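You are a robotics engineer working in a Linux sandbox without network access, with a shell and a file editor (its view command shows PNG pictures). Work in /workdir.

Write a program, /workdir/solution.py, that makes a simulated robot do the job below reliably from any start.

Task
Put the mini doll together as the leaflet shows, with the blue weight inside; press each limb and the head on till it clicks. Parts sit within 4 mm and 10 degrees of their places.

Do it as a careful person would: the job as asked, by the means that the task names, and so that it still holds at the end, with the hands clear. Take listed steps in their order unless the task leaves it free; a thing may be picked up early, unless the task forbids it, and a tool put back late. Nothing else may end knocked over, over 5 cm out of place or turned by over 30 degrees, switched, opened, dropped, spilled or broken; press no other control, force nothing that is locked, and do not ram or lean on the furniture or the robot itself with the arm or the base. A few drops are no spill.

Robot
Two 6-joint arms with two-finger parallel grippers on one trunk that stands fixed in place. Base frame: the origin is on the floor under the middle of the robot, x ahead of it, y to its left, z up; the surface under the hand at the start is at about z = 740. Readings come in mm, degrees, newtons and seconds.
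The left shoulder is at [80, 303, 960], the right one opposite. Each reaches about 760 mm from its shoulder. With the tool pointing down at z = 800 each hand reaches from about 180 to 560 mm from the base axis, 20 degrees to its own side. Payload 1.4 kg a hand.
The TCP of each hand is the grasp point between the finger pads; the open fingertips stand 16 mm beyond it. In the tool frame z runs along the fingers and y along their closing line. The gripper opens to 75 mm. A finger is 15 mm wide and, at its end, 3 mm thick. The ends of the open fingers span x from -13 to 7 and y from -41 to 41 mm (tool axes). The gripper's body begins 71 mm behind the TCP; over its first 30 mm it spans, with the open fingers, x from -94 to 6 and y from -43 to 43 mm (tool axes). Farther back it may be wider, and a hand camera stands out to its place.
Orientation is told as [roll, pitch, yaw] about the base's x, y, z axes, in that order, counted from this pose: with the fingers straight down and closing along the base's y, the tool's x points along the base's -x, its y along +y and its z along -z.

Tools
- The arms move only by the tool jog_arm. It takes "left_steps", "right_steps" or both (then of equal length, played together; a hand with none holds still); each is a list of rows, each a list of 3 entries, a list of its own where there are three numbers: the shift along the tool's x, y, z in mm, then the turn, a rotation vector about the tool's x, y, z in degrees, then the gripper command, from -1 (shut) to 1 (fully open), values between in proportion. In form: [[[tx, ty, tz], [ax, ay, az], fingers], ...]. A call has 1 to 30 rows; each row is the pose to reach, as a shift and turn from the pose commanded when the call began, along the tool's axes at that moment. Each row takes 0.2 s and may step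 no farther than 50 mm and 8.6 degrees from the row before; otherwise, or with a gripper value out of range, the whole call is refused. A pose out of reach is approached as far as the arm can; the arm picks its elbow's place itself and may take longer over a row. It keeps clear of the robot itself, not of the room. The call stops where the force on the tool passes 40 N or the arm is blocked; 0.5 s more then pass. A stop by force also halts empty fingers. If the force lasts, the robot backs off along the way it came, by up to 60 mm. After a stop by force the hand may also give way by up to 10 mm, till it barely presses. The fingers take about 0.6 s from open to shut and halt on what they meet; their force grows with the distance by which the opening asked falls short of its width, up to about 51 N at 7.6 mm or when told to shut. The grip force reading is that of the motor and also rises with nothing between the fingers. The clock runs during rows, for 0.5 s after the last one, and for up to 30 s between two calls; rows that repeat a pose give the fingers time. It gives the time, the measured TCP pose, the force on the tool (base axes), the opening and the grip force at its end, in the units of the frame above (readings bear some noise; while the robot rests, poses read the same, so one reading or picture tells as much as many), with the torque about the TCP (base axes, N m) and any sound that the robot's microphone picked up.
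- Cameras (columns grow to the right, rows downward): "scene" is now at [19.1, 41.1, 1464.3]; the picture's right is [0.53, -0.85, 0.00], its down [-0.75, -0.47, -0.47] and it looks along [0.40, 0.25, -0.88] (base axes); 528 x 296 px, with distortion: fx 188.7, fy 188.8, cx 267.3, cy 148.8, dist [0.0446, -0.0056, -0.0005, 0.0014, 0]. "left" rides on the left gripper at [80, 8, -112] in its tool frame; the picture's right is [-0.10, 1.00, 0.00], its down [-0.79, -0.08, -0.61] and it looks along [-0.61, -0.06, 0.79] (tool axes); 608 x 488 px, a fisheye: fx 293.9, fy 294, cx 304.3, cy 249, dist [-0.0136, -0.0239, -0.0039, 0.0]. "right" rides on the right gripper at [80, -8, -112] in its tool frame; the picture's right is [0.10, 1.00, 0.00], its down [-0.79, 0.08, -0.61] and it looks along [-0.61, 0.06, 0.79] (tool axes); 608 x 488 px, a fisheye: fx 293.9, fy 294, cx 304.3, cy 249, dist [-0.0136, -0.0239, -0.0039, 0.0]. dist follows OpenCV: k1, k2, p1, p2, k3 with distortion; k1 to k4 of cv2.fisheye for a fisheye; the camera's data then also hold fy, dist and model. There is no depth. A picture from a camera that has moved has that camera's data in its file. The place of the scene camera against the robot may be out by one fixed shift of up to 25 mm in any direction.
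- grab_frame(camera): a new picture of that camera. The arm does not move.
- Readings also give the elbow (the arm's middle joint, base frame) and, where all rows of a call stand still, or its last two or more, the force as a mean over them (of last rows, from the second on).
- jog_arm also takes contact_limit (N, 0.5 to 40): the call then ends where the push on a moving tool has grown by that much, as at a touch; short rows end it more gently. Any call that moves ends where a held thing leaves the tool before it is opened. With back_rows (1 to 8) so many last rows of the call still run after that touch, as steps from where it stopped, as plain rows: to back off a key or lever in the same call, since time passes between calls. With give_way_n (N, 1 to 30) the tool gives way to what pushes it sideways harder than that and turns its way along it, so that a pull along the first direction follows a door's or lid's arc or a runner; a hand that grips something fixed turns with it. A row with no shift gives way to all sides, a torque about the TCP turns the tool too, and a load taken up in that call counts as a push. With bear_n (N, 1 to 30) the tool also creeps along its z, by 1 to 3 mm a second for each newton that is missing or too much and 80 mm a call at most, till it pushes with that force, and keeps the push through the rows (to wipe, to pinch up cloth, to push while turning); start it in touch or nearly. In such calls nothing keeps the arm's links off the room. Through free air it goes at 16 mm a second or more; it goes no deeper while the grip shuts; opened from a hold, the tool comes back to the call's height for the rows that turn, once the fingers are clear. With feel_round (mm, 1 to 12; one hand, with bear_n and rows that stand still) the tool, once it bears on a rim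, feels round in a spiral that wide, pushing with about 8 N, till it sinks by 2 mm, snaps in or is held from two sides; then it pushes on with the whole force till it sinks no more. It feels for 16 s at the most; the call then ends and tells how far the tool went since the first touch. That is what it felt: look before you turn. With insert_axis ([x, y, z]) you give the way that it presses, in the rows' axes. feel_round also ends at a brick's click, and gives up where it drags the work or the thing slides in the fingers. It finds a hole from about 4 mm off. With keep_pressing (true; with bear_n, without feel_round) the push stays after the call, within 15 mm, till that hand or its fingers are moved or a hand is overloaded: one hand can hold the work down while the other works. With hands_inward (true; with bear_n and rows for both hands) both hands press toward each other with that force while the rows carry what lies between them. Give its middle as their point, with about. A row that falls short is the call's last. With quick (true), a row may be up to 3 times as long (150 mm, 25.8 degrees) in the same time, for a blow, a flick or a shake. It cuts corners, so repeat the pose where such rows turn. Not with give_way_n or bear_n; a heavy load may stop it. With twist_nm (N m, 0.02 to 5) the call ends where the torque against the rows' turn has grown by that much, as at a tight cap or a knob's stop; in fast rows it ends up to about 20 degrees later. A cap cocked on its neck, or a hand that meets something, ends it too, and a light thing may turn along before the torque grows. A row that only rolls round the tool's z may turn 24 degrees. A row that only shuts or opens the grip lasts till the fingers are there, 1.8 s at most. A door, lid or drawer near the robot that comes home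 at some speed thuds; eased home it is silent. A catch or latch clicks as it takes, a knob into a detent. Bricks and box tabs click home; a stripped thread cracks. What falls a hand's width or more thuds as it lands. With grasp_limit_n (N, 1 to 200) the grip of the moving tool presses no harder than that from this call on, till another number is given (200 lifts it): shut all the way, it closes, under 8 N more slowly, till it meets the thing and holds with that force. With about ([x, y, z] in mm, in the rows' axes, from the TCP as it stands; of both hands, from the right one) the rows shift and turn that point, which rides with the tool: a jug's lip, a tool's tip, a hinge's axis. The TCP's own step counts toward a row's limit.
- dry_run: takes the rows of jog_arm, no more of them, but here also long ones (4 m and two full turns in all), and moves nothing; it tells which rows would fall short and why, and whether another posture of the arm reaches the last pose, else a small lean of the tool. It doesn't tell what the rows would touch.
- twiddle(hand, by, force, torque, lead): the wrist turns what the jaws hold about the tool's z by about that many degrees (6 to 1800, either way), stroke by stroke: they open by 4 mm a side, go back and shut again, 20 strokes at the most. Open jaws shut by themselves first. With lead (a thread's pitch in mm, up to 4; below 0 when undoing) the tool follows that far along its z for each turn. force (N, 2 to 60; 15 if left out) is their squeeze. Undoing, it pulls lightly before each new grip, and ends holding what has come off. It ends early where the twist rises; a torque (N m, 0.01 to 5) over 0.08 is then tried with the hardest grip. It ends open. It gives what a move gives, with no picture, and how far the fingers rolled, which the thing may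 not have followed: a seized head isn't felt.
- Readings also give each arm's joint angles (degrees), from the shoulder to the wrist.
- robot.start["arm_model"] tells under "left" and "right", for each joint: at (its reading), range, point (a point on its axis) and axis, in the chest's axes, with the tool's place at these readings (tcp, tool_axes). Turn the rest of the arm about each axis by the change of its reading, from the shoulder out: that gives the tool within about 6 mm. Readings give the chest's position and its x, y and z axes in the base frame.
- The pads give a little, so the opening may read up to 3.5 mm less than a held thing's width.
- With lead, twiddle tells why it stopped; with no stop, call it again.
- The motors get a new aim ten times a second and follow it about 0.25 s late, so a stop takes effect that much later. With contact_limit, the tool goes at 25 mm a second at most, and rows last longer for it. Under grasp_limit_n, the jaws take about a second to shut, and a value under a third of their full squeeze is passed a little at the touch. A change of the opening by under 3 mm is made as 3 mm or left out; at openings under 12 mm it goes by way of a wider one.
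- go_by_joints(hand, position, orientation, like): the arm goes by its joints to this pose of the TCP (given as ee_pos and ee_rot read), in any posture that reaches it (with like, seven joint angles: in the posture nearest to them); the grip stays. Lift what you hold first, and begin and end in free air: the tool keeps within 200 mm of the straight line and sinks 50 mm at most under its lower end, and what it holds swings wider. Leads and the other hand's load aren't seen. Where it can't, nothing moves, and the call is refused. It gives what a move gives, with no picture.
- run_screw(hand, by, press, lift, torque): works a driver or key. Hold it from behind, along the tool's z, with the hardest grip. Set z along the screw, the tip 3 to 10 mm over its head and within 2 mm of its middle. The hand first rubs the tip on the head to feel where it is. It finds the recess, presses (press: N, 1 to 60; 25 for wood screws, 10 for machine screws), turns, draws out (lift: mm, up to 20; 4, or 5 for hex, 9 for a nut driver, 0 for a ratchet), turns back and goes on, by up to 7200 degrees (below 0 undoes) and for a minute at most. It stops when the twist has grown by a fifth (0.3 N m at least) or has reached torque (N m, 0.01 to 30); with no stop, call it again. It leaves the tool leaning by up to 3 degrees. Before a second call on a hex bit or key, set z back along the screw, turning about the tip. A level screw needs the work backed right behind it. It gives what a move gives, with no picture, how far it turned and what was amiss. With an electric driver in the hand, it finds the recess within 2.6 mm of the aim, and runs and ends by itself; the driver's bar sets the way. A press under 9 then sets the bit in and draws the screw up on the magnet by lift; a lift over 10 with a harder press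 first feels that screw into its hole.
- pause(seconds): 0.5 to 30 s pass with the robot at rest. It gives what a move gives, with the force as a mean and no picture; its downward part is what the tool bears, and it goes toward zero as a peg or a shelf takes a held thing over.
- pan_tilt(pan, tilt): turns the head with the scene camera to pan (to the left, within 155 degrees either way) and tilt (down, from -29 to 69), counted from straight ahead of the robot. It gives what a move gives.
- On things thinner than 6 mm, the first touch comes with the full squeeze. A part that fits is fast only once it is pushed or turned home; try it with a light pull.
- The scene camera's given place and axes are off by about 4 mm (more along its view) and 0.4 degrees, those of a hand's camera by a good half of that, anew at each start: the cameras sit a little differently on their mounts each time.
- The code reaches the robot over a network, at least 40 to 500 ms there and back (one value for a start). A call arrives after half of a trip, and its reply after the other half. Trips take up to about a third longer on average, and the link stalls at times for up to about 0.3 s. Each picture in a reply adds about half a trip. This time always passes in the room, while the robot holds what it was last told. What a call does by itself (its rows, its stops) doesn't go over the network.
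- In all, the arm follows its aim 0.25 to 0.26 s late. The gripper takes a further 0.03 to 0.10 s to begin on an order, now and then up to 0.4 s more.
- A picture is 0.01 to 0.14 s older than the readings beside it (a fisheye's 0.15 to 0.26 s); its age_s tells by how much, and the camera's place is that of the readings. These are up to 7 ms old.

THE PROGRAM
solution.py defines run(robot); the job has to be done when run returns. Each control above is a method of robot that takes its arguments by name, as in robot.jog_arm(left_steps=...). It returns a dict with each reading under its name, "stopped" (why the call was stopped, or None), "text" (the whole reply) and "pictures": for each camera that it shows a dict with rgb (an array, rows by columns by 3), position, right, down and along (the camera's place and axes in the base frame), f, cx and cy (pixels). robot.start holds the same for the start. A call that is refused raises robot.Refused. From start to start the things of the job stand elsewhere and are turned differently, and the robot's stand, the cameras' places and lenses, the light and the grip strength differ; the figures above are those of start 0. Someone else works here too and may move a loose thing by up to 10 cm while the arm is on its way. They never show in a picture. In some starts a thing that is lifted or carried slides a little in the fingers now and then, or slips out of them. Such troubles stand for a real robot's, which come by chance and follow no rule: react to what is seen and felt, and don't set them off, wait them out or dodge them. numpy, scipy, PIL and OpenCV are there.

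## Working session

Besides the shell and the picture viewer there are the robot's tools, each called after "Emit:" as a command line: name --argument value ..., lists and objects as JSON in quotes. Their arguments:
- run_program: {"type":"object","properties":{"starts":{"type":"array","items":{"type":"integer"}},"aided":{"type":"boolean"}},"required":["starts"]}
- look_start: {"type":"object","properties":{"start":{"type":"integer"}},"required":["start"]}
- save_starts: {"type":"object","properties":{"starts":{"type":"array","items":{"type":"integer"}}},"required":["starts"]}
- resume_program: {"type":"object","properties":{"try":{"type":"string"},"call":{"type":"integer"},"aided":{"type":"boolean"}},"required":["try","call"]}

Start 0 reads:
clock: 0.0
left_ee_pos: [334.4, 349.7, 994.7]
left_ee_rot: [0.3, -0.3, -0.1]
left_contact_force: [0.1, 0.4, 0.2]
left_torque: [0.03, 0.03, -0.01]
left_grip_width: 74.9
left_finger_force: 0.2
left_joint angles: [-8.7, 10.7, 0.0, 89.5, 79.5, 90.3, -8.8]
left_elbow: [127.9, 310.0, 1218.9]
right_ee_pos: [272.6, 3.2, 994.1]
right_ee_rot: [0.7, 0.2, 0.3]
right_contact_force: [0.1, -0.4, 0.4]
right_torque: [0.02, -0.02, 0.01]
right_grip_width: 74.9
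right_finger_force: 0.0
right_joint angles: [49.5, 28.8, 0.0, 65.1, 85.7, 89.4, 49.2]
right_elbow: [156.0, -188.1, 1191.1]
chest position: [-0.1, -0.1, 960.1]
chest axes: [[1.0, 0.0, 0.0], [0.0, 1.0, 0.0], [0.0, 0.0, 1.0]]
head pan, tilt: [32.3, 61.8]
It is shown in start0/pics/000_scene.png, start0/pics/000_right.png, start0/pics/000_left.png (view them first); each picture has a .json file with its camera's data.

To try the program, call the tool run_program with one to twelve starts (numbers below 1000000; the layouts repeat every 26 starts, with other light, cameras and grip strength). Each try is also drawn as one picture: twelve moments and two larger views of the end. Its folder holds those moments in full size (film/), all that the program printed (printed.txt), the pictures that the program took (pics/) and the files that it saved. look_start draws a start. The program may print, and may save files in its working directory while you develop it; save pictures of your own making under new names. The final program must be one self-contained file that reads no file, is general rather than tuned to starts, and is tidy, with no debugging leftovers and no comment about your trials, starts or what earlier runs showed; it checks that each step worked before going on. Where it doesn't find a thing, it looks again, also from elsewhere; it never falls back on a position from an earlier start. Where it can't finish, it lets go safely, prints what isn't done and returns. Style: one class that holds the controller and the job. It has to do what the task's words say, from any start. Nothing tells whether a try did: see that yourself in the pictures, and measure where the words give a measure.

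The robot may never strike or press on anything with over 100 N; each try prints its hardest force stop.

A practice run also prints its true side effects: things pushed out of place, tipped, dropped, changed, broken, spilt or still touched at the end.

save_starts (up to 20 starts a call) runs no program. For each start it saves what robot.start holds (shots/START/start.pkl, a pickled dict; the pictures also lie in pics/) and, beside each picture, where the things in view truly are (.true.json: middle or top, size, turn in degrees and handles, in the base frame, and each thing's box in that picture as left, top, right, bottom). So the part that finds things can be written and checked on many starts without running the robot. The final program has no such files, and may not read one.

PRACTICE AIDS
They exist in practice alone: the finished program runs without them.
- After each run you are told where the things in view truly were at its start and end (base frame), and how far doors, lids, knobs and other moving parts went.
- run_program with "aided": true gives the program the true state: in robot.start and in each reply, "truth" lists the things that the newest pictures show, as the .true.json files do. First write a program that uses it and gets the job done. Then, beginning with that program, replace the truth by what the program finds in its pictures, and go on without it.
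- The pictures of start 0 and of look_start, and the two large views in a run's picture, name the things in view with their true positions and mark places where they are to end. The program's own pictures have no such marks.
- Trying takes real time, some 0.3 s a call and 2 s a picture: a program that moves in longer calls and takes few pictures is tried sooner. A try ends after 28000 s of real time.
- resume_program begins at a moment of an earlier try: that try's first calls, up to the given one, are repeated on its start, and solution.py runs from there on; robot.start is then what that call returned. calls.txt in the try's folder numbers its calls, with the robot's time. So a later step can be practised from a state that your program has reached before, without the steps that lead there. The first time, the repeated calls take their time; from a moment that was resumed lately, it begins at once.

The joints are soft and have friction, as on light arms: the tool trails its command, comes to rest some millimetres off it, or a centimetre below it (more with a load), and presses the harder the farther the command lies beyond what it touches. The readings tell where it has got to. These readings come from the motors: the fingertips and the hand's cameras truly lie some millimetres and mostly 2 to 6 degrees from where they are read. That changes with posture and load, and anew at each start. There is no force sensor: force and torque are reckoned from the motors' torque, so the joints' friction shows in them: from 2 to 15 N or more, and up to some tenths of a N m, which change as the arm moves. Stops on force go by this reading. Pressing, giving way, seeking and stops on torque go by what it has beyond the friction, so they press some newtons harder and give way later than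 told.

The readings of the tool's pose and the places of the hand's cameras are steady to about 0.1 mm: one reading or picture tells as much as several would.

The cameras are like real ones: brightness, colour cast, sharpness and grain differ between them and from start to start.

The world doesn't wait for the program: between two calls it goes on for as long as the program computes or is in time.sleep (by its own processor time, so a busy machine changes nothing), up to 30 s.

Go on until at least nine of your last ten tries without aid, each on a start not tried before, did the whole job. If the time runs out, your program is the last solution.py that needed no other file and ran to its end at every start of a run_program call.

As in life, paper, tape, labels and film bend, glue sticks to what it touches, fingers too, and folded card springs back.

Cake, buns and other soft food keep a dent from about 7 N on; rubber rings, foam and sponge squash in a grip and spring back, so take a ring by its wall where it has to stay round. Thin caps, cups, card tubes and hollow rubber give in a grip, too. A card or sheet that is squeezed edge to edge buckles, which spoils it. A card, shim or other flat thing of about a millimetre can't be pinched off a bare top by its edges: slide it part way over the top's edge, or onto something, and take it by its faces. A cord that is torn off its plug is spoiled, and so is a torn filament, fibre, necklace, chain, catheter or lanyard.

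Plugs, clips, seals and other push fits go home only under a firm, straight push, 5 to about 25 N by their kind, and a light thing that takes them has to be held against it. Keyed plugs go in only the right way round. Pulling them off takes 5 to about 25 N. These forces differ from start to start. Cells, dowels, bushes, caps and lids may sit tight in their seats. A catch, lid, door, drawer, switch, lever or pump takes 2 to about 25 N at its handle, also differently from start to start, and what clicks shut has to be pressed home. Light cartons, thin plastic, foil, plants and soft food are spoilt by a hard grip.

```bash
cd /workdir; ls -laR . | head -50; cat start0/pics/*.json; nproc; free -g; python3 -c "import cv2, numpy, scipy; print(cv2.__version__, numpy.__version__, scipy.__version__)"; python3 --version; pip list 2>/dev/null
```

```text
.:
total 16
drwxr-xr-x  4 agent agent 4096 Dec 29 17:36 .
drwxr-xr-x 22 root  root  4096 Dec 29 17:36 ..
drwxr-xr-x  2 agent agent 4096 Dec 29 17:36 pics
drwxr-xr-x  3 agent agent 4096 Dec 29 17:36 start0

./pics:
total 8
drwxr-xr-x 2 agent agent 4096 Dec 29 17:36 .
drwxr-xr-x 4 agent agent 4096 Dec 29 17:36 ..

./start0:
total 12
drwxr-xr-x 3 agent agent 4096 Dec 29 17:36 .
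drwxr-xr-x 4 agent agent 4096 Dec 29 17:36 ..
drwxr-xr-x 2 agent agent 4096 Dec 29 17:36 pics

./start0/pics:
total 1056
drwxr-xr-x 2 agent agent   4096 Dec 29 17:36 .
drwxr-xr-x 3 agent agent   4096 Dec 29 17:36 ..
-rw-r--r-- 1 agent agent    270 Jan  1  1970 000_left.json
-rw-r--r-- 1 agent agent 358263 Jan  1  1970 000_left.png
-rw-r--r-- 1 agent agent    268 Jan  1  1970 000_right.json
-rw-r--r-- 1 agent agent 449138 Jan  1  1970 000_right.png
-rw-r--r-- 1 agent agent    273 Jan  1  1970 000_scene.json
-rw-r--r-- 1 agent agent 247354 Jan  1  1970 000_scene.png
{"position": [254.5, 357.3, 1106.8], "right": [0.0982, 0.9951, 0.0075], "down": [0.784, -0.082, 0.6153], "along": [0.6129, -0.0545, -0.7883], "f": 293.9, "cx": 304.3, "cy": 249.0, "fy": 294.0, "dist": [-0.0136, -0.0239, -0.0039, 0.0], "model": "fisheye", "age_s": 0.215}{"position": [193.5, -6.0, 1106.4], "right": [-0.1037, 0.9946, 0.0133], "down": [0.7887, 0.0741, 0.6103], "along": [0.606, 0.0738, -0.792], "f": 293.9, "cx": 304.3, "cy": 249.0, "fy": 294.0, "dist": [-0.0136, -0.0239, -0.0039, 0.0], "model": "fisheye", "age_s": 0.205}{"position": [19.1, 41.1, 1464.3], "right": [0.5341, -0.8454, 0.0], "down": [-0.7453, -0.4708, -0.4721], "along": [0.3991, 0.2521, -0.8816], "f": 188.7, "cx": 267.3, "cy": 148.8, "fy": 188.8, "dist": [0.0446, -0.0056, -0.0005, 0.0014, 0], "model": "radial", "age_s": 0.032}2
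               total        used        free      shared  buff/cache   available
Mem:               3           0           3           0           0           3
Swap:              0           0           0
4.12.0 2.3.5 1.16.1
Python 3.13.15
```

View /workdir/start0/pics/000_scene.png

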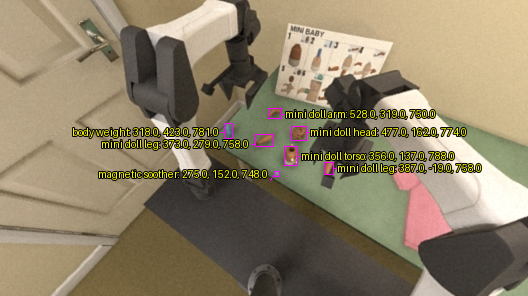

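View /workdir/start0/pics/000_right.png

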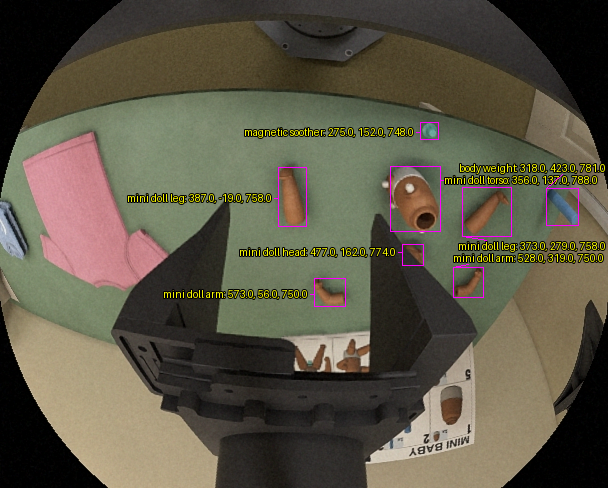

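View /workdir/start0/pics/000_left.png

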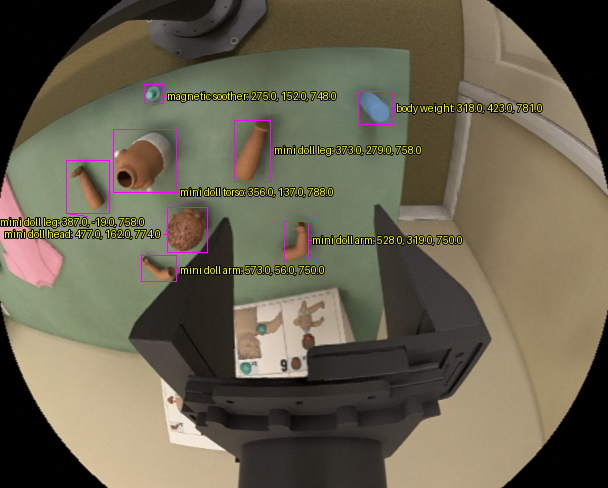

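Emit:
save_starts --starts '[0,1,2,3,4,5,6,7,8,9,10,11,12,13,14,15,16,17,18,19]'

```text
shots/0: start.pkl, pics/000_scene.true.json, pics/000_right.true.json, pics/000_left.true.json
shots/1: start.pkl, pics/000_scene.true.json, pics/000_right.true.json, pics/000_left.true.json
shots/2: start.pkl, pics/000_scene.true.json, pics/000_right.true.json, pics/000_left.true.json
shots/3: start.pkl, pics/000_scene.true.json, pics/000_right.true.json, pics/000_left.true.json
shots/4: start.pkl, pics/000_scene.true.json, pics/000_right.true.json, pics/000_left.true.json
shots/5: start.pkl, pics/000_scene.true.json, pics/000_right.true.json, pics/000_left.true.json
shots/6: start.pkl, pics/000_scene.true.json, pics/000_right.true.json, pics/000_left.true.json
shots/7: start.pkl, pics/000_scene.true.json, pics/000_right.true.json, pics/000_left.true.json
shots/8: start.pkl, pics/000_scene.true.json, pics/000_right.true.json, pics/000_left.true.json
shots/9: start.pkl, pics/000_scene.true.json, pics/000_right.true.json, pics/000_left.true.json
shots/10: start.pkl, pics/000_scene.true.json, pics/000_right.true.json, pics/000_left.true.json
shots/11: start.pkl, pics/000_scene.true.json, pics/000_right.true.json, pics/000_left.true.json
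shots/12: start.pkl, pics/000_scene.true.json, pics/000_right.true.json, pics/000_left.true.json
shots/13: start.pkl, pics/000_scene.true.json, pics/000_right.true.json, pics/000_left.true.json
shots/14: start.pkl, pics/000_scene.true.json, pics/000_right.true.json, pics/000_left.true.json
shots/15: start.pkl, pics/000_scene.true.json, pics/000_right.true.json, pics/000_left.true.json
shots/16: start.pkl, pics/000_scene.true.json, pics/000_right.true.json, pics/000_left.true.json
shots/17: start.pkl, pics/000_scene.true.json, pics/000_right.true.json, pics/000_left.true.json
shots/18: start.pkl, pics/000_scene.true.json, pics/000_right.true.json, pics/000_left.true.json
shots/19: start.pkl, pics/000_scene.true.json, pics/000_right.true.json, pics/000_left.true.json
```

Emit:
look_start --start 1

```text
clock: 0.0
left_ee_pos: [278.6, 183.7, 1031.1]
left_ee_rot: [-0.4, 0.0, -0.1]
left_contact_force: [0.0, 0.2, 0.2]
left_torque: [-0.01, 0.0, 0.0]
left_grip_width: 75.0
left_finger_force: 0.0
left_joint angles: [23.7, 4.1, 0.0, 88.6, 87.1, 89.6, 23.6]
left_elbow: [95.9, 283.8, 1222.9]
right_ee_pos: [289.7, -418.2, 991.7]
right_ee_rot: [-0.4, 0.4, -0.2]
right_contact_force: [0.3, -0.4, -0.1]
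right_torque: [0.0, 0.02, 0.01]
right_grip_width: 75.0
right_finger_force: 0.0
right_joint angles: [-23.1, 5.8, 0.0, 95.9, 78.5, 90.6, -22.9]
right_elbow: [102.9, -318.0, 1222.9]
chest position: [0.1, 0.0, 959.9]
chest axes: [[1.0, 0.0002, 0.0], [-0.0002, 1.0, 0.0], [0.0, 0.0, 1.0]]
head pan, tilt: [6.8, 59.3]
pictures: runs/002_start1/pics/000_scene.png, runs/002_start1/pics/000_right.png, runs/002_start1/pics/000_left.png
```

```bash
cd /workdir; ls -R shots/0 runs; cat shots/0/pics/000_scene.true.json; echo; cat shots/0/pics/000_right.true.json; echo; python3 -c "
import pickle
d=pickle.load(open('shots/0/start.pkl','rb'))
for k,v in d.items():
    if k=='pictures':
        for c,p in v.items(): print(c,{a:(b if a!='rgb' else b.shape) for a,b in p.items()})
    else: print(k,repr(v))
"
```

```text
runs:
002_start1

runs/002_start1:
pics

runs/002_start1/pics:
000_left.json
000_left.png
000_right.json
000_right.png
000_scene.json
000_scene.png

shots/0:
pics
start.pkl

shots/0/pics:
000_left.json
000_left.png
000_left.true.json
000_right.json
000_right.png
000_right.true.json
000_scene.json
000_scene.png
000_scene.true.json
{"time_s": 0.0, "things": [{"name": "mini doll torso", "centre": [356.0, 137.0, 788.0], "size": [58.0, 50.0, 96.0], "yaw": 31.0, "tilt": 0, "foot_top_z": [740.0, 836.0], "box": [284, 146, 297, 165]}, {"name": "body weight", "centre": [318.0, 423.0, 781.0], "size": [21.0, 21.0, 82.0], "yaw": 127.0, "tilt": 0, "foot_top_z": [740.0, 822.0], "box": [225, 123, 232, 138]}, {"name": "mini doll leg", "centre": [373.0, 279.0, 758.0], "size": [36.0, 27.0, 82.0], "yaw": -21.0, "tilt": 90, "foot_top_z": [740.0, 776.0], "box": [255, 134, 273, 146]}, {"name": "mini doll leg", "centre": [387.0, -19.0, 758.0], "size": [36.0, 27.0, 82.0], "yaw": 19.0, "tilt": 90,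 "foot_top_z": [740.0, 776.0], "box": [324, 162, 333, 174]}, {"name": "mini doll arm", "centre": [528.0, 319.0, 750.0], "size": [63.0, 22.0, 45.0], "yaw": -172.0, "tilt": 93, "foot_top_z": [737.0, 763.0], "box": [268, 108, 281, 118]}, {"name": "mini doll arm", "centre": [573.0, 56.0, 750.0], "size": [63.0, 22.0, 45.0], "yaw": -159.0, "tilt": 94, "foot_top_z": [737.0, 763.0]}, {"name": "mini doll head", "centre": [477.0, 162.0, 774.0], "size": [61.0, 64.0, 68.0], "yaw": -143.0, "tilt": 0, "foot_top_z": [740.0, 808.0], "box": [291, 126, 306, 140]}, {"name": "magnetic soother", "centre": [275.0, 152.0, 748.0], "size": [21.0, 21.0, 15.0], "yaw": -89.0, "tilt": 0, "foot_top_z": [740.0, 755.0], "box": [274, 171, 279, 176]}]}
{"time_s": 0.0, "things": [{"name": "mini doll torso", "centre": [356.0, 137.0, 788.0], "size": [58.0, 50.0, 96.0], "yaw": 31.0, "tilt": 0, "foot_top_z": [740.0, 836.0], "box": [390, 166, 440, 231]}, {"name": "body weight", "centre": [318.0, 423.0, 781.0], "size": [21.0, 21.0, 82.0], "yaw": 127.0, "tilt": 0, "foot_top_z": [740.0, 822.0], "box": [546, 188, 578, 225]}, {"name": "mini doll leg", "centre": [373.0, 279.0, 758.0], "size": [36.0, 27.0, 82.0], "yaw": -21.0, "tilt": 90, "foot_top_z": [740.0, 776.0], "box": [462, 187, 511, 236]}, {"name": "mini doll leg", "centre": [387.0, -19.0, 758.0], "size": [36.0, 27.0, 82.0], "yaw": 19.0, "tilt": 90, "foot_top_z": [740.0, 776.0], "box": [278, 167, 306, 226]}, {"name": "mini doll arm", "centre": [528.0, 319.0, 750.0], "size": [63.0, 22.0, 45.0], "yaw": -172.0, "tilt": 93, "foot_top_z": [737.0, 763.0], "box": [453, 267, 483, 297]}, {"name": "mini doll arm", "centre": [573.0, 56.0, 750.0], "size": [63.0, 22.0, 45.0], "yaw": -159.0, "tilt": 94, "foot_top_z": [737.0, 763.0], "box": [314, 278, 345, 306]}, {"name": "mini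 doll head", "centre": [477.0, 162.0, 774.0], "size": [61.0, 64.0, 68.0], "yaw": -143.0, "tilt": 0, "foot_top_z": [740.0, 808.0], "box": [402, 244, 423, 265]}, {"name": "magnetic soother", "centre": [275.0, 152.0, 748.0], "size": [21.0, 21.0, 15.0], "yaw": -89.0, "tilt": 0, "foot_top_z": [740.0, 755.0], "box": [420, 122, 438, 139]}]}
stopped None
text 'clock: 0.0\nleft_ee_pos: [334.4, 349.7, 994.7]\nleft_ee_rot: [0.3, -0.3, -0.1]\nleft_contact_force: [0.1, 0.4, 0.2]\nleft_torque: [0.03, 0.03, -0.01]\nleft_grip_width: 74.9\nleft_finger_force: 0.2\nleft_joint angles: [-8.7, 10.7, 0.0, 89.5, 79.5, 90.3, -8.8]\nleft_elbow: [127.9, 310.0, 1218.9]\nright_ee_pos: [272.6, 3.2, 994.1]\nright_ee_rot: [0.7, 0.2, 0.3]\nright_contact_force: [0.1, -0.4, 0.4]\nright_torque: [0.02, -0.02, 0.01]\nright_grip_width: 74.9\nright_finger_force: 0.0\nright_joint angles: [49.5, 28.8, 0.0, 65.1, 85.7, 89.4, 49.2]\nright_elbow: [156.0, -188.1, 1191.1]\nchest position: [-0.1, -0.1, 960.1]\nchest axes: [[1.0, 0.0, 0.0], [0.0, 1.0, 0.0], [0.0, 0.0, 1.0]]\nhead pan, tilt: [32.3, 61.8]'
clock 0.0
left_ee_pos [334.4, 349.7, 994.7]
left_ee_rot [0.3, -0.3, -0.1]
left_contact_force [0.1, 0.4, 0.2]
left_torque [0.03, 0.03, -0.01]
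left_grip_width 74.9
left_finger_force 0.2
left_joint angles [-8.7, 10.7, 0.0, 89.5, 79.5, 90.3, -8.8]
left_elbow [127.9, 310.0, 1218.9]
right_ee_pos [272.6, 3.2, 994.1]
right_ee_rot [0.7, 0.2, 0.3]
right_contact_force [0.1, -0.4, 0.4]
right_torque [0.02, -0.02, 0.01]
right_grip_width 74.9
right_finger_force 0.0
right_joint angles [49.5, 28.8, 0.0, 65.1, 85.7, 89.4, 49.2]
right_elbow [156.0, -188.1, 1191.1]
chest position [-0.1, -0.1, 960.1]
chest axes [[1.0, 0.0, 0.0], [0.0, 1.0, 0.0], [0.0, 0.0, 1.0]]
head pan, tilt [32.3, 61.8]
scene {'position': array([  19.1,   41.1, 1464.3]), 'right': array([ 0.5341, -0.8454,  0.    ]), 'down': array([-0.7453, -0.4708, -0.4721]), 'along': array([ 0.3991,  0.2521, -0.8816]), 'f': 188.7, 'cx': 267.3, 'cy': 148.8, 'fy': 188.8, 'dist': array([ 0.0446, -0.0056, -0.0005,  0.0014,  0.    ]), 'model': 'radial', 'age_s': 0.032, 'rgb': (296, 528, 3)}
right {'position': array([ 193.5,   -6. , 1106.4]), 'right': array([-0.1037,  0.9946,  0.0133]), 'down': array([0.7887, 0.0741, 0.6103]), 'along': array([ 0.606 ,  0.0738, -0.792 ]), 'f': 293.9, 'cx': 304.3, 'cy': 249.0, 'fy': 294.0, 'dist': array([-0.0136, -0.0239, -0.0039,  0.    ]), 'model': 'fisheye', 'age_s': 0.205, 'rgb': (488, 608, 3)}
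left {'position': array([ 254.5,  357.3, 1106.8]), 'right': array([0.0982, 0.9951, 0.0075]), 'down': array([ 0.784 , -0.082 ,  0.6153]), 'along': array([ 0.6129, -0.0545, -0.7883]), 'f': 293.9, 'cx': 304.3, 'cy': 249.0, 'fy': 294.0, 'dist': array([-0.0136, -0.0239, -0.0039,  0.    ]), 'model': 'fisheye', 'age_s': 0.215, 'rgb': (488, 608, 3)}
arm_model {'left': {'at': [-8.7, 10.72, 0.0, 89.45, 79.51, 90.28, -8.77], 'range': [[-148.0, 173.0], [-88.0, 118.0], [0.0, 0.0], [2.0, 175.0], [-88.0, 88.0], [2.0, 178.0], [-118.0, 118.0]], 'point': [[60.0, 300.0, -40.9], [79.8, 303.0, 0.0], [79.8, 303.0, 0.0], [128.3, 310.4, 259.4], [377.2, 348.5, 275.2], [416.6, 354.6, 201.4], [377.7, 348.8, 165.9]], 'axis': [[0.0, 0.0, -1.0], [-0.1512, 0.9885, 0.0], [0.0, 0.0, 0.0], [-0.1512, 0.9885, 0.0], [-0.1512, 0.9885, 0.0], [0.9885, 0.1512, 0.0056], [-0.0048, -0.0058, 1.0]], 'slides': [False, False, False, False, False, False, False], 'tcp': [334.4, 349.6, 34.7], 'tool_axes': [[-1.0, 0.0013, -0.0048], [0.0013, 1.0, 0.0058], [0.0048, 0.0058, -1.0]]}, 'right': {'at': [49.51, 28.81, 0.0, 65.12, 85.71, 89.4, 49.17], 'range': [[-148.0, 173.0], [-88.0, 118.0], [0.0, 0.0], [2.0, 175.0], [-88.0, 88.0], [2.0, 178.0], [-118.0, 118.0]], 'point': [[60.0, -300.0, -40.9], [73.0, -284.8, 0.0], [73.0, -284.8, 0.0], [155.6, -188.0, 231.3], [317.0, 1.0, 274.4], [342.9, 31.4, 200.6], [317.2, 1.7, 165.1]], 'axis': [[0.0, 0.0, 1.0], [-0.7605, 0.6494, 0.0], [0.0, 0.0, 0.0], [-0.7605, 0.6494, 0.0], [-0.7605, 0.6494, 0.0], [-0.6493, -0.7605, -0.0063], [-0.0038, 0.0115, -0.9999]], 'slides': [False, False, False, False, False, False, False], 'tcp': [272.7, 3.0, 34.3], 'tool_axes': [[-1.0, -0.006, 0.0037], [-0.006, 0.9999, 0.0116], [-0.0038, 0.0115, -0.9999]]}}
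```

View /workdir/runs/002_start1/pics/000_scene.png

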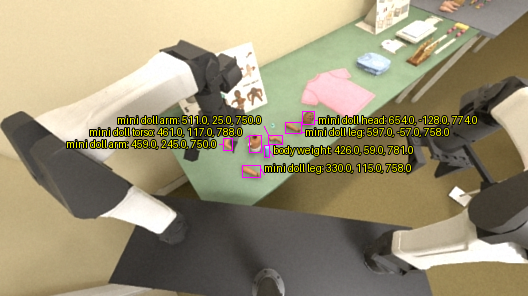

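View /workdir/runs/002_start1/pics/000_left.png

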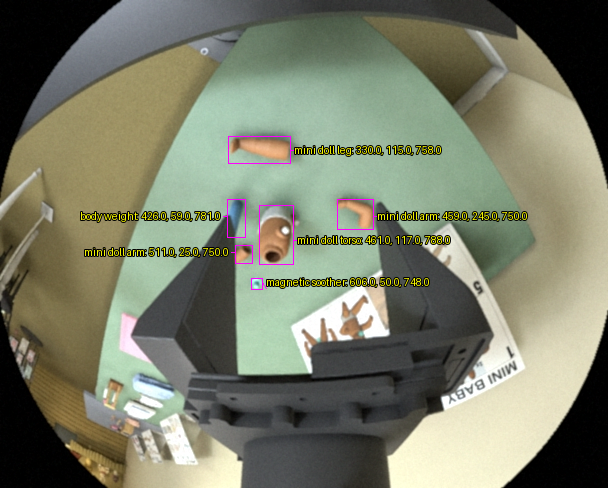

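Emit:
save_starts --starts '[20,21,22,23,24,25,26,27,28,29]'

```text
shots/20: start.pkl, pics/000_scene.true.json, pics/000_right.true.json, pics/000_left.true.json
shots/21: start.pkl, pics/000_scene.true.json, pics/000_right.true.json, pics/000_left.true.json
shots/22: start.pkl, pics/000_scene.true.json, pics/000_right.true.json, pics/000_left.true.json
shots/23: start.pkl, pics/000_scene.true.json, pics/000_right.true.json, pics/000_left.true.json
shots/24: start.pkl, pics/000_scene.true.json, pics/000_right.true.json, pics/000_left.true.json
shots/25: start.pkl, pics/000_scene.true.json, pics/000_right.true.json, pics/000_left.true.json
shots/26: start.pkl, pics/000_scene.true.json, pics/000_right.true.json, pics/000_left.true.json
shots/27: start.pkl, pics/000_scene.true.json, pics/000_right.true.json, pics/000_left.true.json
shots/28: start.pkl, pics/000_scene.true.json, pics/000_right.true.json, pics/000_left.true.json
shots/29: start.pkl, pics/000_scene.true.json, pics/000_right.true.json, pics/000_left.true.json
```

```bash
cd /workdir; cat > /tmp/ls.py <<'E'
import json,glob,pickle
for s in range(30):
    T={}
    for c in ['scene','left','right']:
        for t in json.load(open(f'shots/{s}/pics/000_{c}.true.json'))['things']:
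            T[(t['name'],tuple(t['centre']))]=t
    d=pickle.load(open(f'shots/{s}/start.pkl','rb'))
    print('==',s,d['left_ee_pos'],d['right_ee_pos'],d['head pan, tilt'])
    for k in sorted(T):
        t=T[k]; print('   ',t['name'][:18].ljust(18),t['centre'],t['size'],t['yaw'],t['tilt'],t['foot_top_z'], {a:b for a,b in t.items() if a not in('name','centre','size','yaw','tilt','foot_top_z','box')} or '')
E
python3 /tmp/ls.py
```

```text
== 0 [334.4, 349.7, 994.7] [272.6, 3.2, 994.1] [32.3, 61.8]
    body weight        [318.0, 423.0, 781.0] [21.0, 21.0, 82.0] 127.0 0 [740.0, 822.0] 
    magnetic soother   [275.0, 152.0, 748.0] [21.0, 21.0, 15.0] -89.0 0 [740.0, 755.0] 
    mini doll arm      [528.0, 319.0, 750.0] [63.0, 22.0, 45.0] -172.0 93 [737.0, 763.0] 
    mini doll arm      [573.0, 56.0, 750.0] [63.0, 22.0, 45.0] -159.0 94 [737.0, 763.0] 
    mini doll head     [477.0, 162.0, 774.0] [61.0, 64.0, 68.0] -143.0 0 [740.0, 808.0] 
    mini doll leg      [373.0, 279.0, 758.0] [36.0, 27.0, 82.0] -21.0 90 [740.0, 776.0] 
    mini doll leg      [387.0, -19.0, 758.0] [36.0, 27.0, 82.0] 19.0 90 [740.0, 776.0] 
    mini doll torso    [356.0, 137.0, 788.0] [58.0, 50.0, 96.0] 31.0 0 [740.0, 836.0] 
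== 1 [278.6, 183.7, 1031.1] [289.7, -418.2, 991.7] [6.8, 59.3]
    body weight        [426.0, 59.0, 781.0] [21.0, 21.0, 82.0] 68.0 0 [740.0, 822.0] 
    magnetic soother   [606.0, 50.0, 748.0] [21.0, 21.0, 15.0] 26.0 0 [740.0, 755.0] 
    mini doll arm      [459.0, 245.0, 750.0] [63.0, 22.0, 45.0] -102.0 93 [737.0, 763.0] 
    mini doll arm      [511.0, 25.0, 750.0] [63.0, 22.0, 45.0] -137.0 94 [737.0, 763.0] 
    mini doll head     [654.0, -128.0, 774.0] [61.0, 64.0, 68.0] -146.0 0 [740.0, 808.0] 
    mini doll leg      [330.0, 115.0, 758.0] [36.0, 27.0, 82.0] 80.0 90 [740.0, 776.0] 
    mini doll leg      [597.0, -57.0, 758.0] [36.0, 27.0, 82.0] 70.0 90 [740.0, 776.0] 
    mini doll torso    [461.0, 117.0, 788.0] [58.0, 50.0, 96.0] 145.0 0 [740.0, 836.0] 
== 2 [287.1, 170.6, 1026.4] [280.1, -436.8, 991.1] [2.2, 55.7]
    body weight        [664.0, 341.0, 781.0] [21.0, 21.0, 82.0] -163.0 0 [740.0, 822.0] 
    magnetic soother   [411.0, 132.0, 748.0] [21.0, 21.0, 15.0] 30.0 0 [740.0, 755.0] 
    mini doll arm      [620.0, -111.0, 750.0] [63.0, 22.0, 45.0] -172.0 94 [737.0, 763.0] 
    mini doll arm      [631.0, 152.0, 750.0] [63.0, 22.0, 45.0] -179.0 93 [737.0, 763.0] 
    mini doll head     [510.0, -201.0, 774.0] [61.0, 64.0, 68.0] 9.0 0 [740.0, 808.0] 
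    mini doll leg      [515.0, -74.0, 758.0] [36.0, 27.0, 82.0] 2.0 90 [740.0, 776.0] 
    mini doll leg      [545.0, 288.0, 758.0] [36.0, 27.0, 82.0] 10.0 90 [740.0, 776.0] 
    mini doll torso    [526.0, 49.0, 788.0] [58.0, 50.0, 96.0] 124.0 0 [740.0, 836.0] Traceback (most recent call last):
  File "/tmp/ls.py", line 10, in <module>
    t=T[k]; print('   ',t['name'][:18].ljust(18),t['centre'],t['size'],t['yaw'],t['tilt'],t['foot_top_z'], {a:b for a,b in t.items() if a not in('name','centre','size','yaw','tilt','foot_top_z','box')} or '')
                                                             ~^^^^^^^^
KeyError: 'size'
```

```bash
cd /workdir; cat > /tmp/ls.py <<'E'
import json,glob,pickle
for s in range(3,30):
    T={}
    for c in ['scene','left','right']:
        for t in json.load(open(f'shots/{s}/pics/000_{c}.true.json'))['things']:
            T[(t['name'],tuple(t.get('centre',t.get('top',[]))))]=t
    d=pickle.load(open(f'shots/{s}/start.pkl','rb'))
    print('==',s,d['left_ee_pos'],d['right_ee_pos'],d['head pan, tilt'])
    o=[]
    for k in sorted(T):
        t=T[k]
        if 'size' not in t: o.append(str(t)); continue
        o.append('%s %d,%d,%d y%d t%d'%(t['name'].split()[-1],*t['centre'],t['yaw'],t['tilt']))
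    print('   ',' | '.join(o))
E
python3 /tmp/ls.py
```

```text
== 3 [298.2, 152.5, 994.2] [275.2, -446.1, 990.9] [-6.7, 64.6]
    weight 239,188,781 y-147 t0 | leaflet 652,34,873 y-100 t0 | soother 274,-285,748 y61 t0 | arm 372,1,750 y-176 t93 | arm 441,-109,750 y179 t94 | head 383,-374,774 y-130 t0 | leg 267,-153,758 y36 t90 | leg 301,143,758 y9 t90 | torso 467,197,788 y-101 t0 | {'name': 'pink baby t-shirt', 'centre': [433.0, -650.0, 742.0], 'corners': [[266.0, -803.0, 742.0], [542.0, -849.0, 743.0], [499.0, -433.0, 743.0], [238.0, -535.0, 745.0]], 'top_z': 748.0, 'own_corners': [[266.0, -803.0, 742.0], [238.0, -535.0, 745.0], [499.0, -433.0, 743.0], [542.0, -849.0, 743.0]], 'lies_open': 1.0, 'neck': [593.0, -633.0, 742.0], 'box': [63, 78, 307, 286]}
== 4 [292.9, 413.8, 993.7] [391.6, -303.4, 884.1] [36.4, 62.0]
    weight 649,274,781 y123 t0 | soother 583,32,748 y74 t0 | arm 516,342,750 y-176 t93 | arm 632,107,750 y159 t94 | head 517,125,774 y57 t0 | leg 377,256,758 y36 t90 | leg 425,-18,758 y35 t90 | torso 396,417,788 y50 t0 | {'name': 'pink baby t-shirt', 'centre': [534.0, -450.0, 742.0], 'corners': [[367.0, -603.0, 742.0], [643.0, -648.0, 743.0], [599.0, -232.0, 743.0], [338.0, -335.0, 745.0]], 'top_z': 748.0, 'own_corners': [[367.0, -603.0, 742.0], [338.0, -335.0, 745.0], [599.0, -232.0, 743.0], [643.0, -648.0, 743.0]], 'lies_open': 1.0, 'neck': [693.0, -433.0, 742.0], 'box': [45, 83, 353, 337]}
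== 5 [307.3, 245.9, 993.9] [289.1, -415.1, 991.0] [12.1, 57.8]
    weight 536,220,781 y90 t0 | soother 655,-134,748 y-170 t0 | arm 360,236,750 y-128 t93 | arm 650,68,750 y-170 t94 | head 705,-42,774 y91 t0 | leg 306,114,758 y82 t90 | leg 467,-34,758 y24 t90 | torso 438,81,788 y97 t0
== 6 [318.7, 237.4, 993.7] [263.2, -74.4, 993.6] [-4.9, 61.9]
    weight 442,182,781 y114 t0 | soother 499,34,748 y77 t0 | arm 562,-45,750 y148 t94 | arm 577,182,750 y-153 t93 | head 493,-136,774 y-100 t0 | leg 321,38,758 y-23 t90 | leg 433,126,758 y-11 t90 | torso 329,128,788 y-139 t0
== 7 [280.6, 179.7, 1032.7] [293.8, -411.4, 989.6] [9.9, 55.0]
    weight 709,36,781 y-56 t0 | arm 630,239,750 y154 t93 | arm 700,-58,750 y-148 t94 | head 681,-245,774 y-63 t0 | leg 474,166,758 y-1 t90 | leg 496,-18,758 y-1 t90 | torso 534,263,788 y5 t0 | {'name': 'pink baby t-shirt', 'centre': [633.0, -550.0, 742.0], 'corners': [[466.0, -703.0, 742.0], [743.0, -749.0, 743.0], [699.0, -333.0, 743.0], [438.0, -435.0, 745.0]], 'top_z': 748.0, 'own_corners': [[466.0, -703.0, 742.0], [438.0, -435.0, 745.0], [699.0, -333.0, 743.0], [743.0, -749.0, 743.0]], 'lies_open': 1.0, 'neck': [793.0, -533.0, 742.0], 'box': [131, 222, 335, 351]}
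== 8 [351.9, 229.2, 993.7] [266.8, -62.5, 993.6] [11.5, 57.3]
    weight 510,328,781 y147 t0 | soother 421,62,748 y-82 t0 | arm 603,143,750 y-167 t93 | arm 632,32,750 y161 t94 | head 645,-178,774 y-25 t0 | leg 485,267,758 y17 t90 | leg 504,48,758 y-4 t90 | torso 381,165,788 y102 t0
== 9 [275.2, 446.0, 992.3] [288.4, -166.9, 1019.4] [-13.0, 56.6]
    weight 483,-23,781 y114 t0 | arm 539,170,750 y-145 t93 | arm 626,-83,750 y-168 t94 | head 600,-282,774 y-57 t0 | leg 531,257,758 y31 t90 | leg 616,-183,758 y41 t90 | torso 519,-178,788 y-174 t0
== 10 [336.5, 308.0, 992.8] [308.9, -372.3, 994.2] [5.6, 56.7]
    weight 543,154,781 y-44 t0 | soother 607,-91,748 y166 t0 | arm 552,3,750 y165 t94 | arm 668,327,750 y-144 t93 | head 646,204,774 y57 t0 | leg 435,289,758 y23 t90 | leg 455,-4,758 y14 t90 | torso 464,153,788 y-141 t0 | {'name': 'pink baby t-shirt', 'centre': [583.0, -450.0, 742.0], 'corners': [[416.0, -603.0, 742.0], [693.0, -649.0, 743.0], [649.0, -233.0, 743.0], [388.0, -335.0, 745.0]], 'top_z': 748.0, 'own_corners': [[416.0, -603.0, 742.0], [388.0, -335.0, 745.0], [649.0, -233.0, 743.0], [693.0, -649.0, 743.0]], 'lies_open': 1.0, 'neck': [743.0, -433.0, 742.0], 'box': [137, 195, 365, 354]}
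== 11 [264.3, 291.3, 992.9] [271.1, -10.6, 995.5] [8.1, 58.1]
    weight 448,94,781 y-175 t0 | soother 350,114,748 y76 t0 | arm 476,163,750 y-156 t93 | arm 615,56,750 y-167 t94 | head 553,-160,774 y-105 t0 | leg 381,-40,758 y43 t90 | leg 540,321,758 y-21 t90 | torso 414,358,788 y106 t0
== 12 [289.8, 266.8, 994.0] [308.9, -371.8, 991.4] [12.0, 60.7]
    weight 478,-22,781 y-18 t0 | soother 336,82,748 y-171 t0 | arm 516,-90,750 y-155 t94 | arm 557,176,750 y-168 t93 | head 534,52,774 y-144 t0 | leg 348,205,758 y23 t90 | leg 364,-175,758 y20 t90 | torso 450,279,788 y-101 t0 | {'name': 'pink baby t-shirt', 'centre': [433.0, -550.0, 742.0], 'corners': [[266.0, -703.0, 742.0], [543.0, -749.0, 743.0], [499.0, -333.0, 743.0], [238.0, -435.0, 745.0]], 'top_z': 748.0, 'own_corners': [[266.0, -703.0, 742.0], [238.0, -435.0, 745.0], [499.0, -333.0, 743.0], [543.0, -749.0, 743.0]], 'lies_open': 1.0, 'neck': [593.0, -533.0, 742.0], 'box': [62, 61, 324, 287]}
== 13 [331.6, 212.4, 994.8] [278.5, -438.8, 990.2] [0.3, 53.6]
    weight 683,-12,781 y3 t0 | arm 627,139,750 y150 t93 | arm 666,-172,750 y-169 t94 | head 676,-291,774 y17 t0 | leg 472,-202,758 y7 t90 | leg 511,100,758 y-18 t90 | torso 491,185,788 y13 t0
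== 14 [302.2, 139.2, 994.4] [300.3, -145.7, 1017.7] [21.8, 48.1]
    weight 744,110,781 y-93 t0 | soother 672,-137,748 y-150 t0 | arm 625,155,750 y153 t93 | arm 703,-38,750 y174 t94 | head 503,100,774 y76 t0 | leg 498,246,758 y13 t90 | leg 524,6,758 y-5 t90 | torso 545,-193,788 y166 t0
== 15 [308.1, 246.9, 993.8] [261.6, -81.4, 994.0] [12.8, 54.3]
    weight 725,358,781 y135 t0 | soother 665,-93,748 y-94 t0 | arm 529,269,750 y155 t93 | arm 654,10,750 y163 t94 | head 594,-159,774 y-26 t0 | leg 587,177,758 y10 t90 | leg 613,105,758 y3 t90 | torso 479,90,788 y88 t0
== 16 [334.5, 213.4, 994.8] [294.7, -412.5, 989.8] [2.9, 57.0]
    weight 495,359,781 y-167 t0 | soother 539,-234,748 y139 t0 | arm 581,-22,750 y-166 t94 | arm 601,157,750 y-161 t93 | head 480,-130,774 y32 t0 | leg 435,286,758 y0 t90 | leg 457,-35,758 y2 t90 | torso 431,127,788 y46 t0 | {'name': 'pink baby t-shirt', 'centre': [533.0, -500.0, 742.0], 'corners': [[366.0, -653.0, 742.0], [643.0, -699.0, 743.0], [599.0, -283.0, 743.0], [338.0, -385.0, 745.0]], 'top_z': 748.0, 'own_corners': [[366.0, -653.0, 742.0], [338.0, -385.0, 745.0], [599.0, -283.0, 743.0], [643.0, -699.0, 743.0]], 'lies_open': 1.0, 'neck': [693.0, -483.0, 742.0], 'box': [140, 167, 360, 338]}
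== 17 [281.2, 178.8, 993.7] [294.7, -409.4, 990.3] [7.1, 54.4]
    weight 714,120,781 y-61 t0 | soother 698,48,748 y-76 t0 | arm 536,87,750 y-175 t93 | arm 682,-130,750 y170 t94 | head 563,-190,774 y-154 t0 | leg 459,165,758 y11 t90 | leg 548,-65,758 y6 t90 | torso 558,302,788 y166 t0 | {'name': 'pink baby t-shirt', 'centre': [633.0, -550.0, 742.0], 'corners': [[466.0, -703.0, 742.0], [743.0, -749.0, 743.0], [699.0, -333.0, 743.0], [438.0, -435.0, 745.0]], 'top_z': 748.0, 'own_corners': [[466.0, -703.0, 742.0], [438.0, -435.0, 745.0], [699.0, -333.0, 743.0], [743.0, -749.0, 743.0]], 'lies_open': 1.0, 'neck': [793.0, -533.0, 742.0], 'box': [120, 223, 328, 348]}
== 18 [287.5, 174.3, 993.9] [289.2, -422.7, 990.2] [10.6, 53.0]
    weight 583,181,781 y20 t0 | soother 526,16,748 y19 t0 | arm 565,271,750 y-180 t93 | arm 608,60,750 y-164 t94 | head 542,-188,774 y99 t0 | leg 441,-7,758 y-18 t90 | leg 450,218,758 y-5 t90 | torso 493,92,788 y-149 t0 | {'name': 'pink baby t-shirt', 'centre': [583.0, -500.0, 742.0], 'corners': [[416.0, -653.0, 742.0], [693.0, -699.0, 743.0], [649.0, -283.0, 743.0], [388.0, -385.0, 745.0]], 'top_z': 748.0, 'own_corners': [[416.0, -653.0, 742.0], [388.0, -385.0, 745.0], [649.0, -283.0, 743.0], [693.0, -699.0, 743.0]], 'lies_open': 1.0, 'neck': [743.0, -483.0, 742.0], 'box': [164, 185, 370, 331]}
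== 19 [290.0, 164.2, 994.7] [280.6, -435.7, 991.4] [0.0, 56.2]
    weight 469,186,781 y-81 t0 | soother 446,35,748 y-116 t0 | arm 542,175,750 y173 t93 | arm 611,-53,750 y175 t94 | head 533,-199,774 y-136 t0 | leg 458,-52,758 y-16 t90 | leg 511,240,758 y17 t90 | torso 532,62,788 y12 t0 | {'name': 'pink baby t-shirt', 'centre': [583.0, -500.0, 742.0], 'corners': [[416.0, -653.0, 742.0], [693.0, -699.0, 743.0], [649.0, -283.0, 743.0], [388.0, -385.0, 745.0]], 'top_z': 748.0, 'own_corners': [[416.0, -653.0, 742.0], [388.0, -385.0, 745.0], [649.0, -283.0, 743.0], [693.0, -699.0, 743.0]], 'lies_open': 1.0, 'neck': [743.0, -483.0, 742.0], 'box': [162, 186, 366, 335]}
== 20 [288.1, 269.8, 993.7] [267.5, -48.8, 994.9] [20.5, 61.0]
    weight 527,280,781 y125 t0 | soother 340,-84,748 y-150 t0 | arm 527,-122,750 y-173 t94 | arm 566,161,750 y-169 t93 | head 557,9,774 y97 t0 | leg 450,-42,758 y27 t90 | leg 557,83,758 y1 t90 | torso 395,266,788 y44 t0
== 21 [276.0, 187.2, 1024.1] [276.6, -438.6, 993.1] [-0.4, 53.3]
    weight 469,-15,781 y50 t0 | soother 590,63,748 y-84 t0 | arm 666,-6,750 y172 t94 | arm 697,153,750 y170 t93 | head 548,-301,774 y-120 t0 | leg 543,250,758 y23 t90 | leg 621,-152,758 y6 t90 | torso 506,93,788 y-83 t0 | {'name': 'pink baby t-shirt', 'centre': [633.0, -550.0, 742.0], 'corners': [[466.0, -703.0, 742.0], [743.0, -749.0, 743.0], [699.0, -333.0, 743.0], [438.0, -435.0, 745.0]], 'top_z': 748.0, 'own_corners': [[466.0, -703.0, 742.0], [438.0, -435.0, 745.0], [699.0, -333.0, 743.0], [743.0, -749.0, 743.0]], 'lies_open': 1.0, 'neck': [793.0, -533.0, 742.0], 'box': [118, 232, 319, 351]}
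== 22 [253.0, 471.2, 991.2] [262.0, -81.6, 993.4] [-11.7, 58.7]
    weight 686,264,781 y-9 t0 | soother 633,66,748 y-174 t0 | arm 562,234,750 y-149 t93 | arm 626,-76,750 y-172 t94 | head 564,76,774 y115 t0 | leg 464,210,758 y37 t90 | leg 586,-11,758 y12 t90 | torso 519,-201,788 y-172 t0
== 23 [269.1, 288.2, 993.3] [397.6, -302.0, 883.3] [22.6, 63.9]
    weight 120,460,781 y69 t0 | leaflet 461,559,873 y-55 t0 | soother 341,157,748 y-150 t0 | arm 262,483,750 y-159 t93 | arm 412,332,750 y-126 t94 | head 551,206,774 y68 t0 | leg 277,365,758 y66 t90 | leg 314,286,758 y75 t90 | torso 470,26,788 y-37 t0 | {'name': 'pink baby t-shirt', 'centre': [731.0, -117.0, 742.0], 'corners': [[721.0, -344.0, 742.0], [948.0, -181.0, 743.0], [623.0, 83.0, 743.0], [512.0, -174.0, 745.0]], 'top_z': 748.0, 'own_corners': [[721.0, -344.0, 742.0], [512.0, -174.0, 745.0], [623.0, 83.0, 743.0], [948.0, -181.0, 743.0]], 'lies_open': 1.0, 'neck': [832.0, 8.0, 742.0], 'box': [257, 273, 508, 382]}
== 24 [280.2, 342.8, 1015.7] [307.7, -373.9, 988.3] [6.1, 57.2]
    weight 395,305,781 y37 t0 | soother 621,91,748 y-9 t0 | arm 487,19,750 y169 t94 | arm 583,308,750 y-146 t93 | head 594,211,774 y-48 t0 | leg 470,241,758 y7 t90 | leg 507,-59,758 y11 t90 | torso 467,152,788 y142 t0 | {'name': 'pink baby t-shirt', 'centre': [583.0, -450.0, 742.0], 'corners': [[416.0, -603.0, 742.0], [693.0, -649.0, 743.0], [649.0, -233.0, 743.0], [388.0, -335.0, 745.0]], 'top_z': 748.0, 'own_corners': [[416.0, -603.0, 742.0], [388.0, -335.0, 745.0], [649.0, -233.0, 743.0], [693.0, -649.0, 743.0]], 'lies_open': 1.0, 'neck': [743.0, -433.0, 742.0], 'box': [139, 195, 364, 348]}
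== 25 [287.9, 167.6, 993.9] [263.8, -66.4, 994.8] [15.5, 59.5]
    weight 406,365,781 y61 t0 | soother 416,268,748 y-78 t0 | arm 562,-33,750 y147 t94 | arm 622,200,750 y-144 t93 | head 527,106,774 y-84 t0 | leg 420,-18,758 y-28 t90 | leg 591,328,758 y10 t90 | torso 462,-209,788 y71 t0
== 26 [284.5, 403.7, 993.8] [271.4, 16.0, 995.7] [25.0, 59.6]
    weight 318,423,781 y127 t0 | soother 275,152,748 y-89 t0 | arm 528,319,750 y-172 t93 | arm 573,56,750 y-159 t94 | head 477,162,774 y-143 t0 | leg 373,279,758 y-21 t90 | leg 387,-19,758 y19 t90 | torso 356,137,788 y31 t0
== 27 [287.3, 169.8, 1028.6] [268.6, -42.5, 994.5] [-2.9, 60.0]
    weight 426,59,781 y68 t0 | soother 606,50,748 y26 t0 | arm 459,245,750 y-102 t93 | arm 511,25,750 y-137 t94 | head 654,-128,774 y-146 t0 | leg 330,115,758 y80 t90 | leg 597,-57,758 y70 t90 | torso 461,117,788 y145 t0
== 28 [319.2, 226.3, 993.3] [278.5, -436.1, 991.4] [12.4, 61.4]
    weight 664,341,781 y-163 t0 | soother 411,131,748 y29 t0 | arm 620,-112,750 y-172 t94 | arm 631,152,750 y-179 t93 | head 510,-201,774 y9 t0 | leg 515,-74,758 y2 t90 | leg 545,288,758 y10 t90 | torso 526,49,788 y124 t0 | {'name': 'pink baby t-shirt', 'centre': [583.0, -550.0, 742.0], 'corners': [[416.0, -703.0, 742.0], [693.0, -749.0, 743.0], [649.0, -333.0, 743.0], [388.0, -435.0, 745.0]], 'top_z': 748.0, 'own_corners': [[416.0, -703.0, 742.0], [388.0, -435.0, 745.0], [649.0, -333.0, 743.0], [693.0, -749.0, 743.0]], 'lies_open': 1.0, 'neck': [743.0, -533.0, 742.0], 'box': [120, 205, 334, 348]}
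== 29 [330.7, 216.0, 994.5] [276.2, -445.7, 991.5] [-7.3, 60.5]
    weight 239,188,781 y-147 t0 | leaflet 652,34,873 y-100 t0 | soother 274,-285,748 y61 t0 | arm 372,1,750 y-176 t93 | arm 441,-109,750 y179 t94 | head 383,-374,774 y-130 t0 | leg 267,-153,758 y36 t90 | leg 301,143,758 y9 t90 | torso 467,197,788 y-101 t0 | {'name': 'pink baby t-shirt', 'centre': [434.0, -650.0, 742.0], 'corners': [[267.0, -803.0, 742.0], [543.0, -848.0, 743.0], [499.0, -432.0, 743.0], [238.0, -535.0, 745.0]], 'top_z': 748.0, 'own_corners': [[267.0, -803.0, 742.0], [238.0, -535.0, 745.0], [499.0, -432.0, 743.0], [543.0, -848.0, 743.0]], 'lies_open': 1.0, 'neck': [593.0, -633.0, 742.0], 'box': [63, 76, 310, 285]}
```

```bash
cd /workdir; mkdir -p tmp; python3 -c "
import pickle,cv2,numpy as np
ims=[]
for s in [0,3,12,23,6,20]:
    d=pickle.load(open(f'shots/{s}/start.pkl','rb'))
    ims.append(d['pictures']['scene']['rgb'])
im=np.vstack([np.hstack(ims[i:i+2]) for i in (0,2,4)])
cv2.imwrite('tmp/a.png',cv2.resize(im,None,fx=1.5,fy=1.5,interpolation=cv2.INTER_CUBIC)[:,:,::-1])
"
```

```text
(no output)
```

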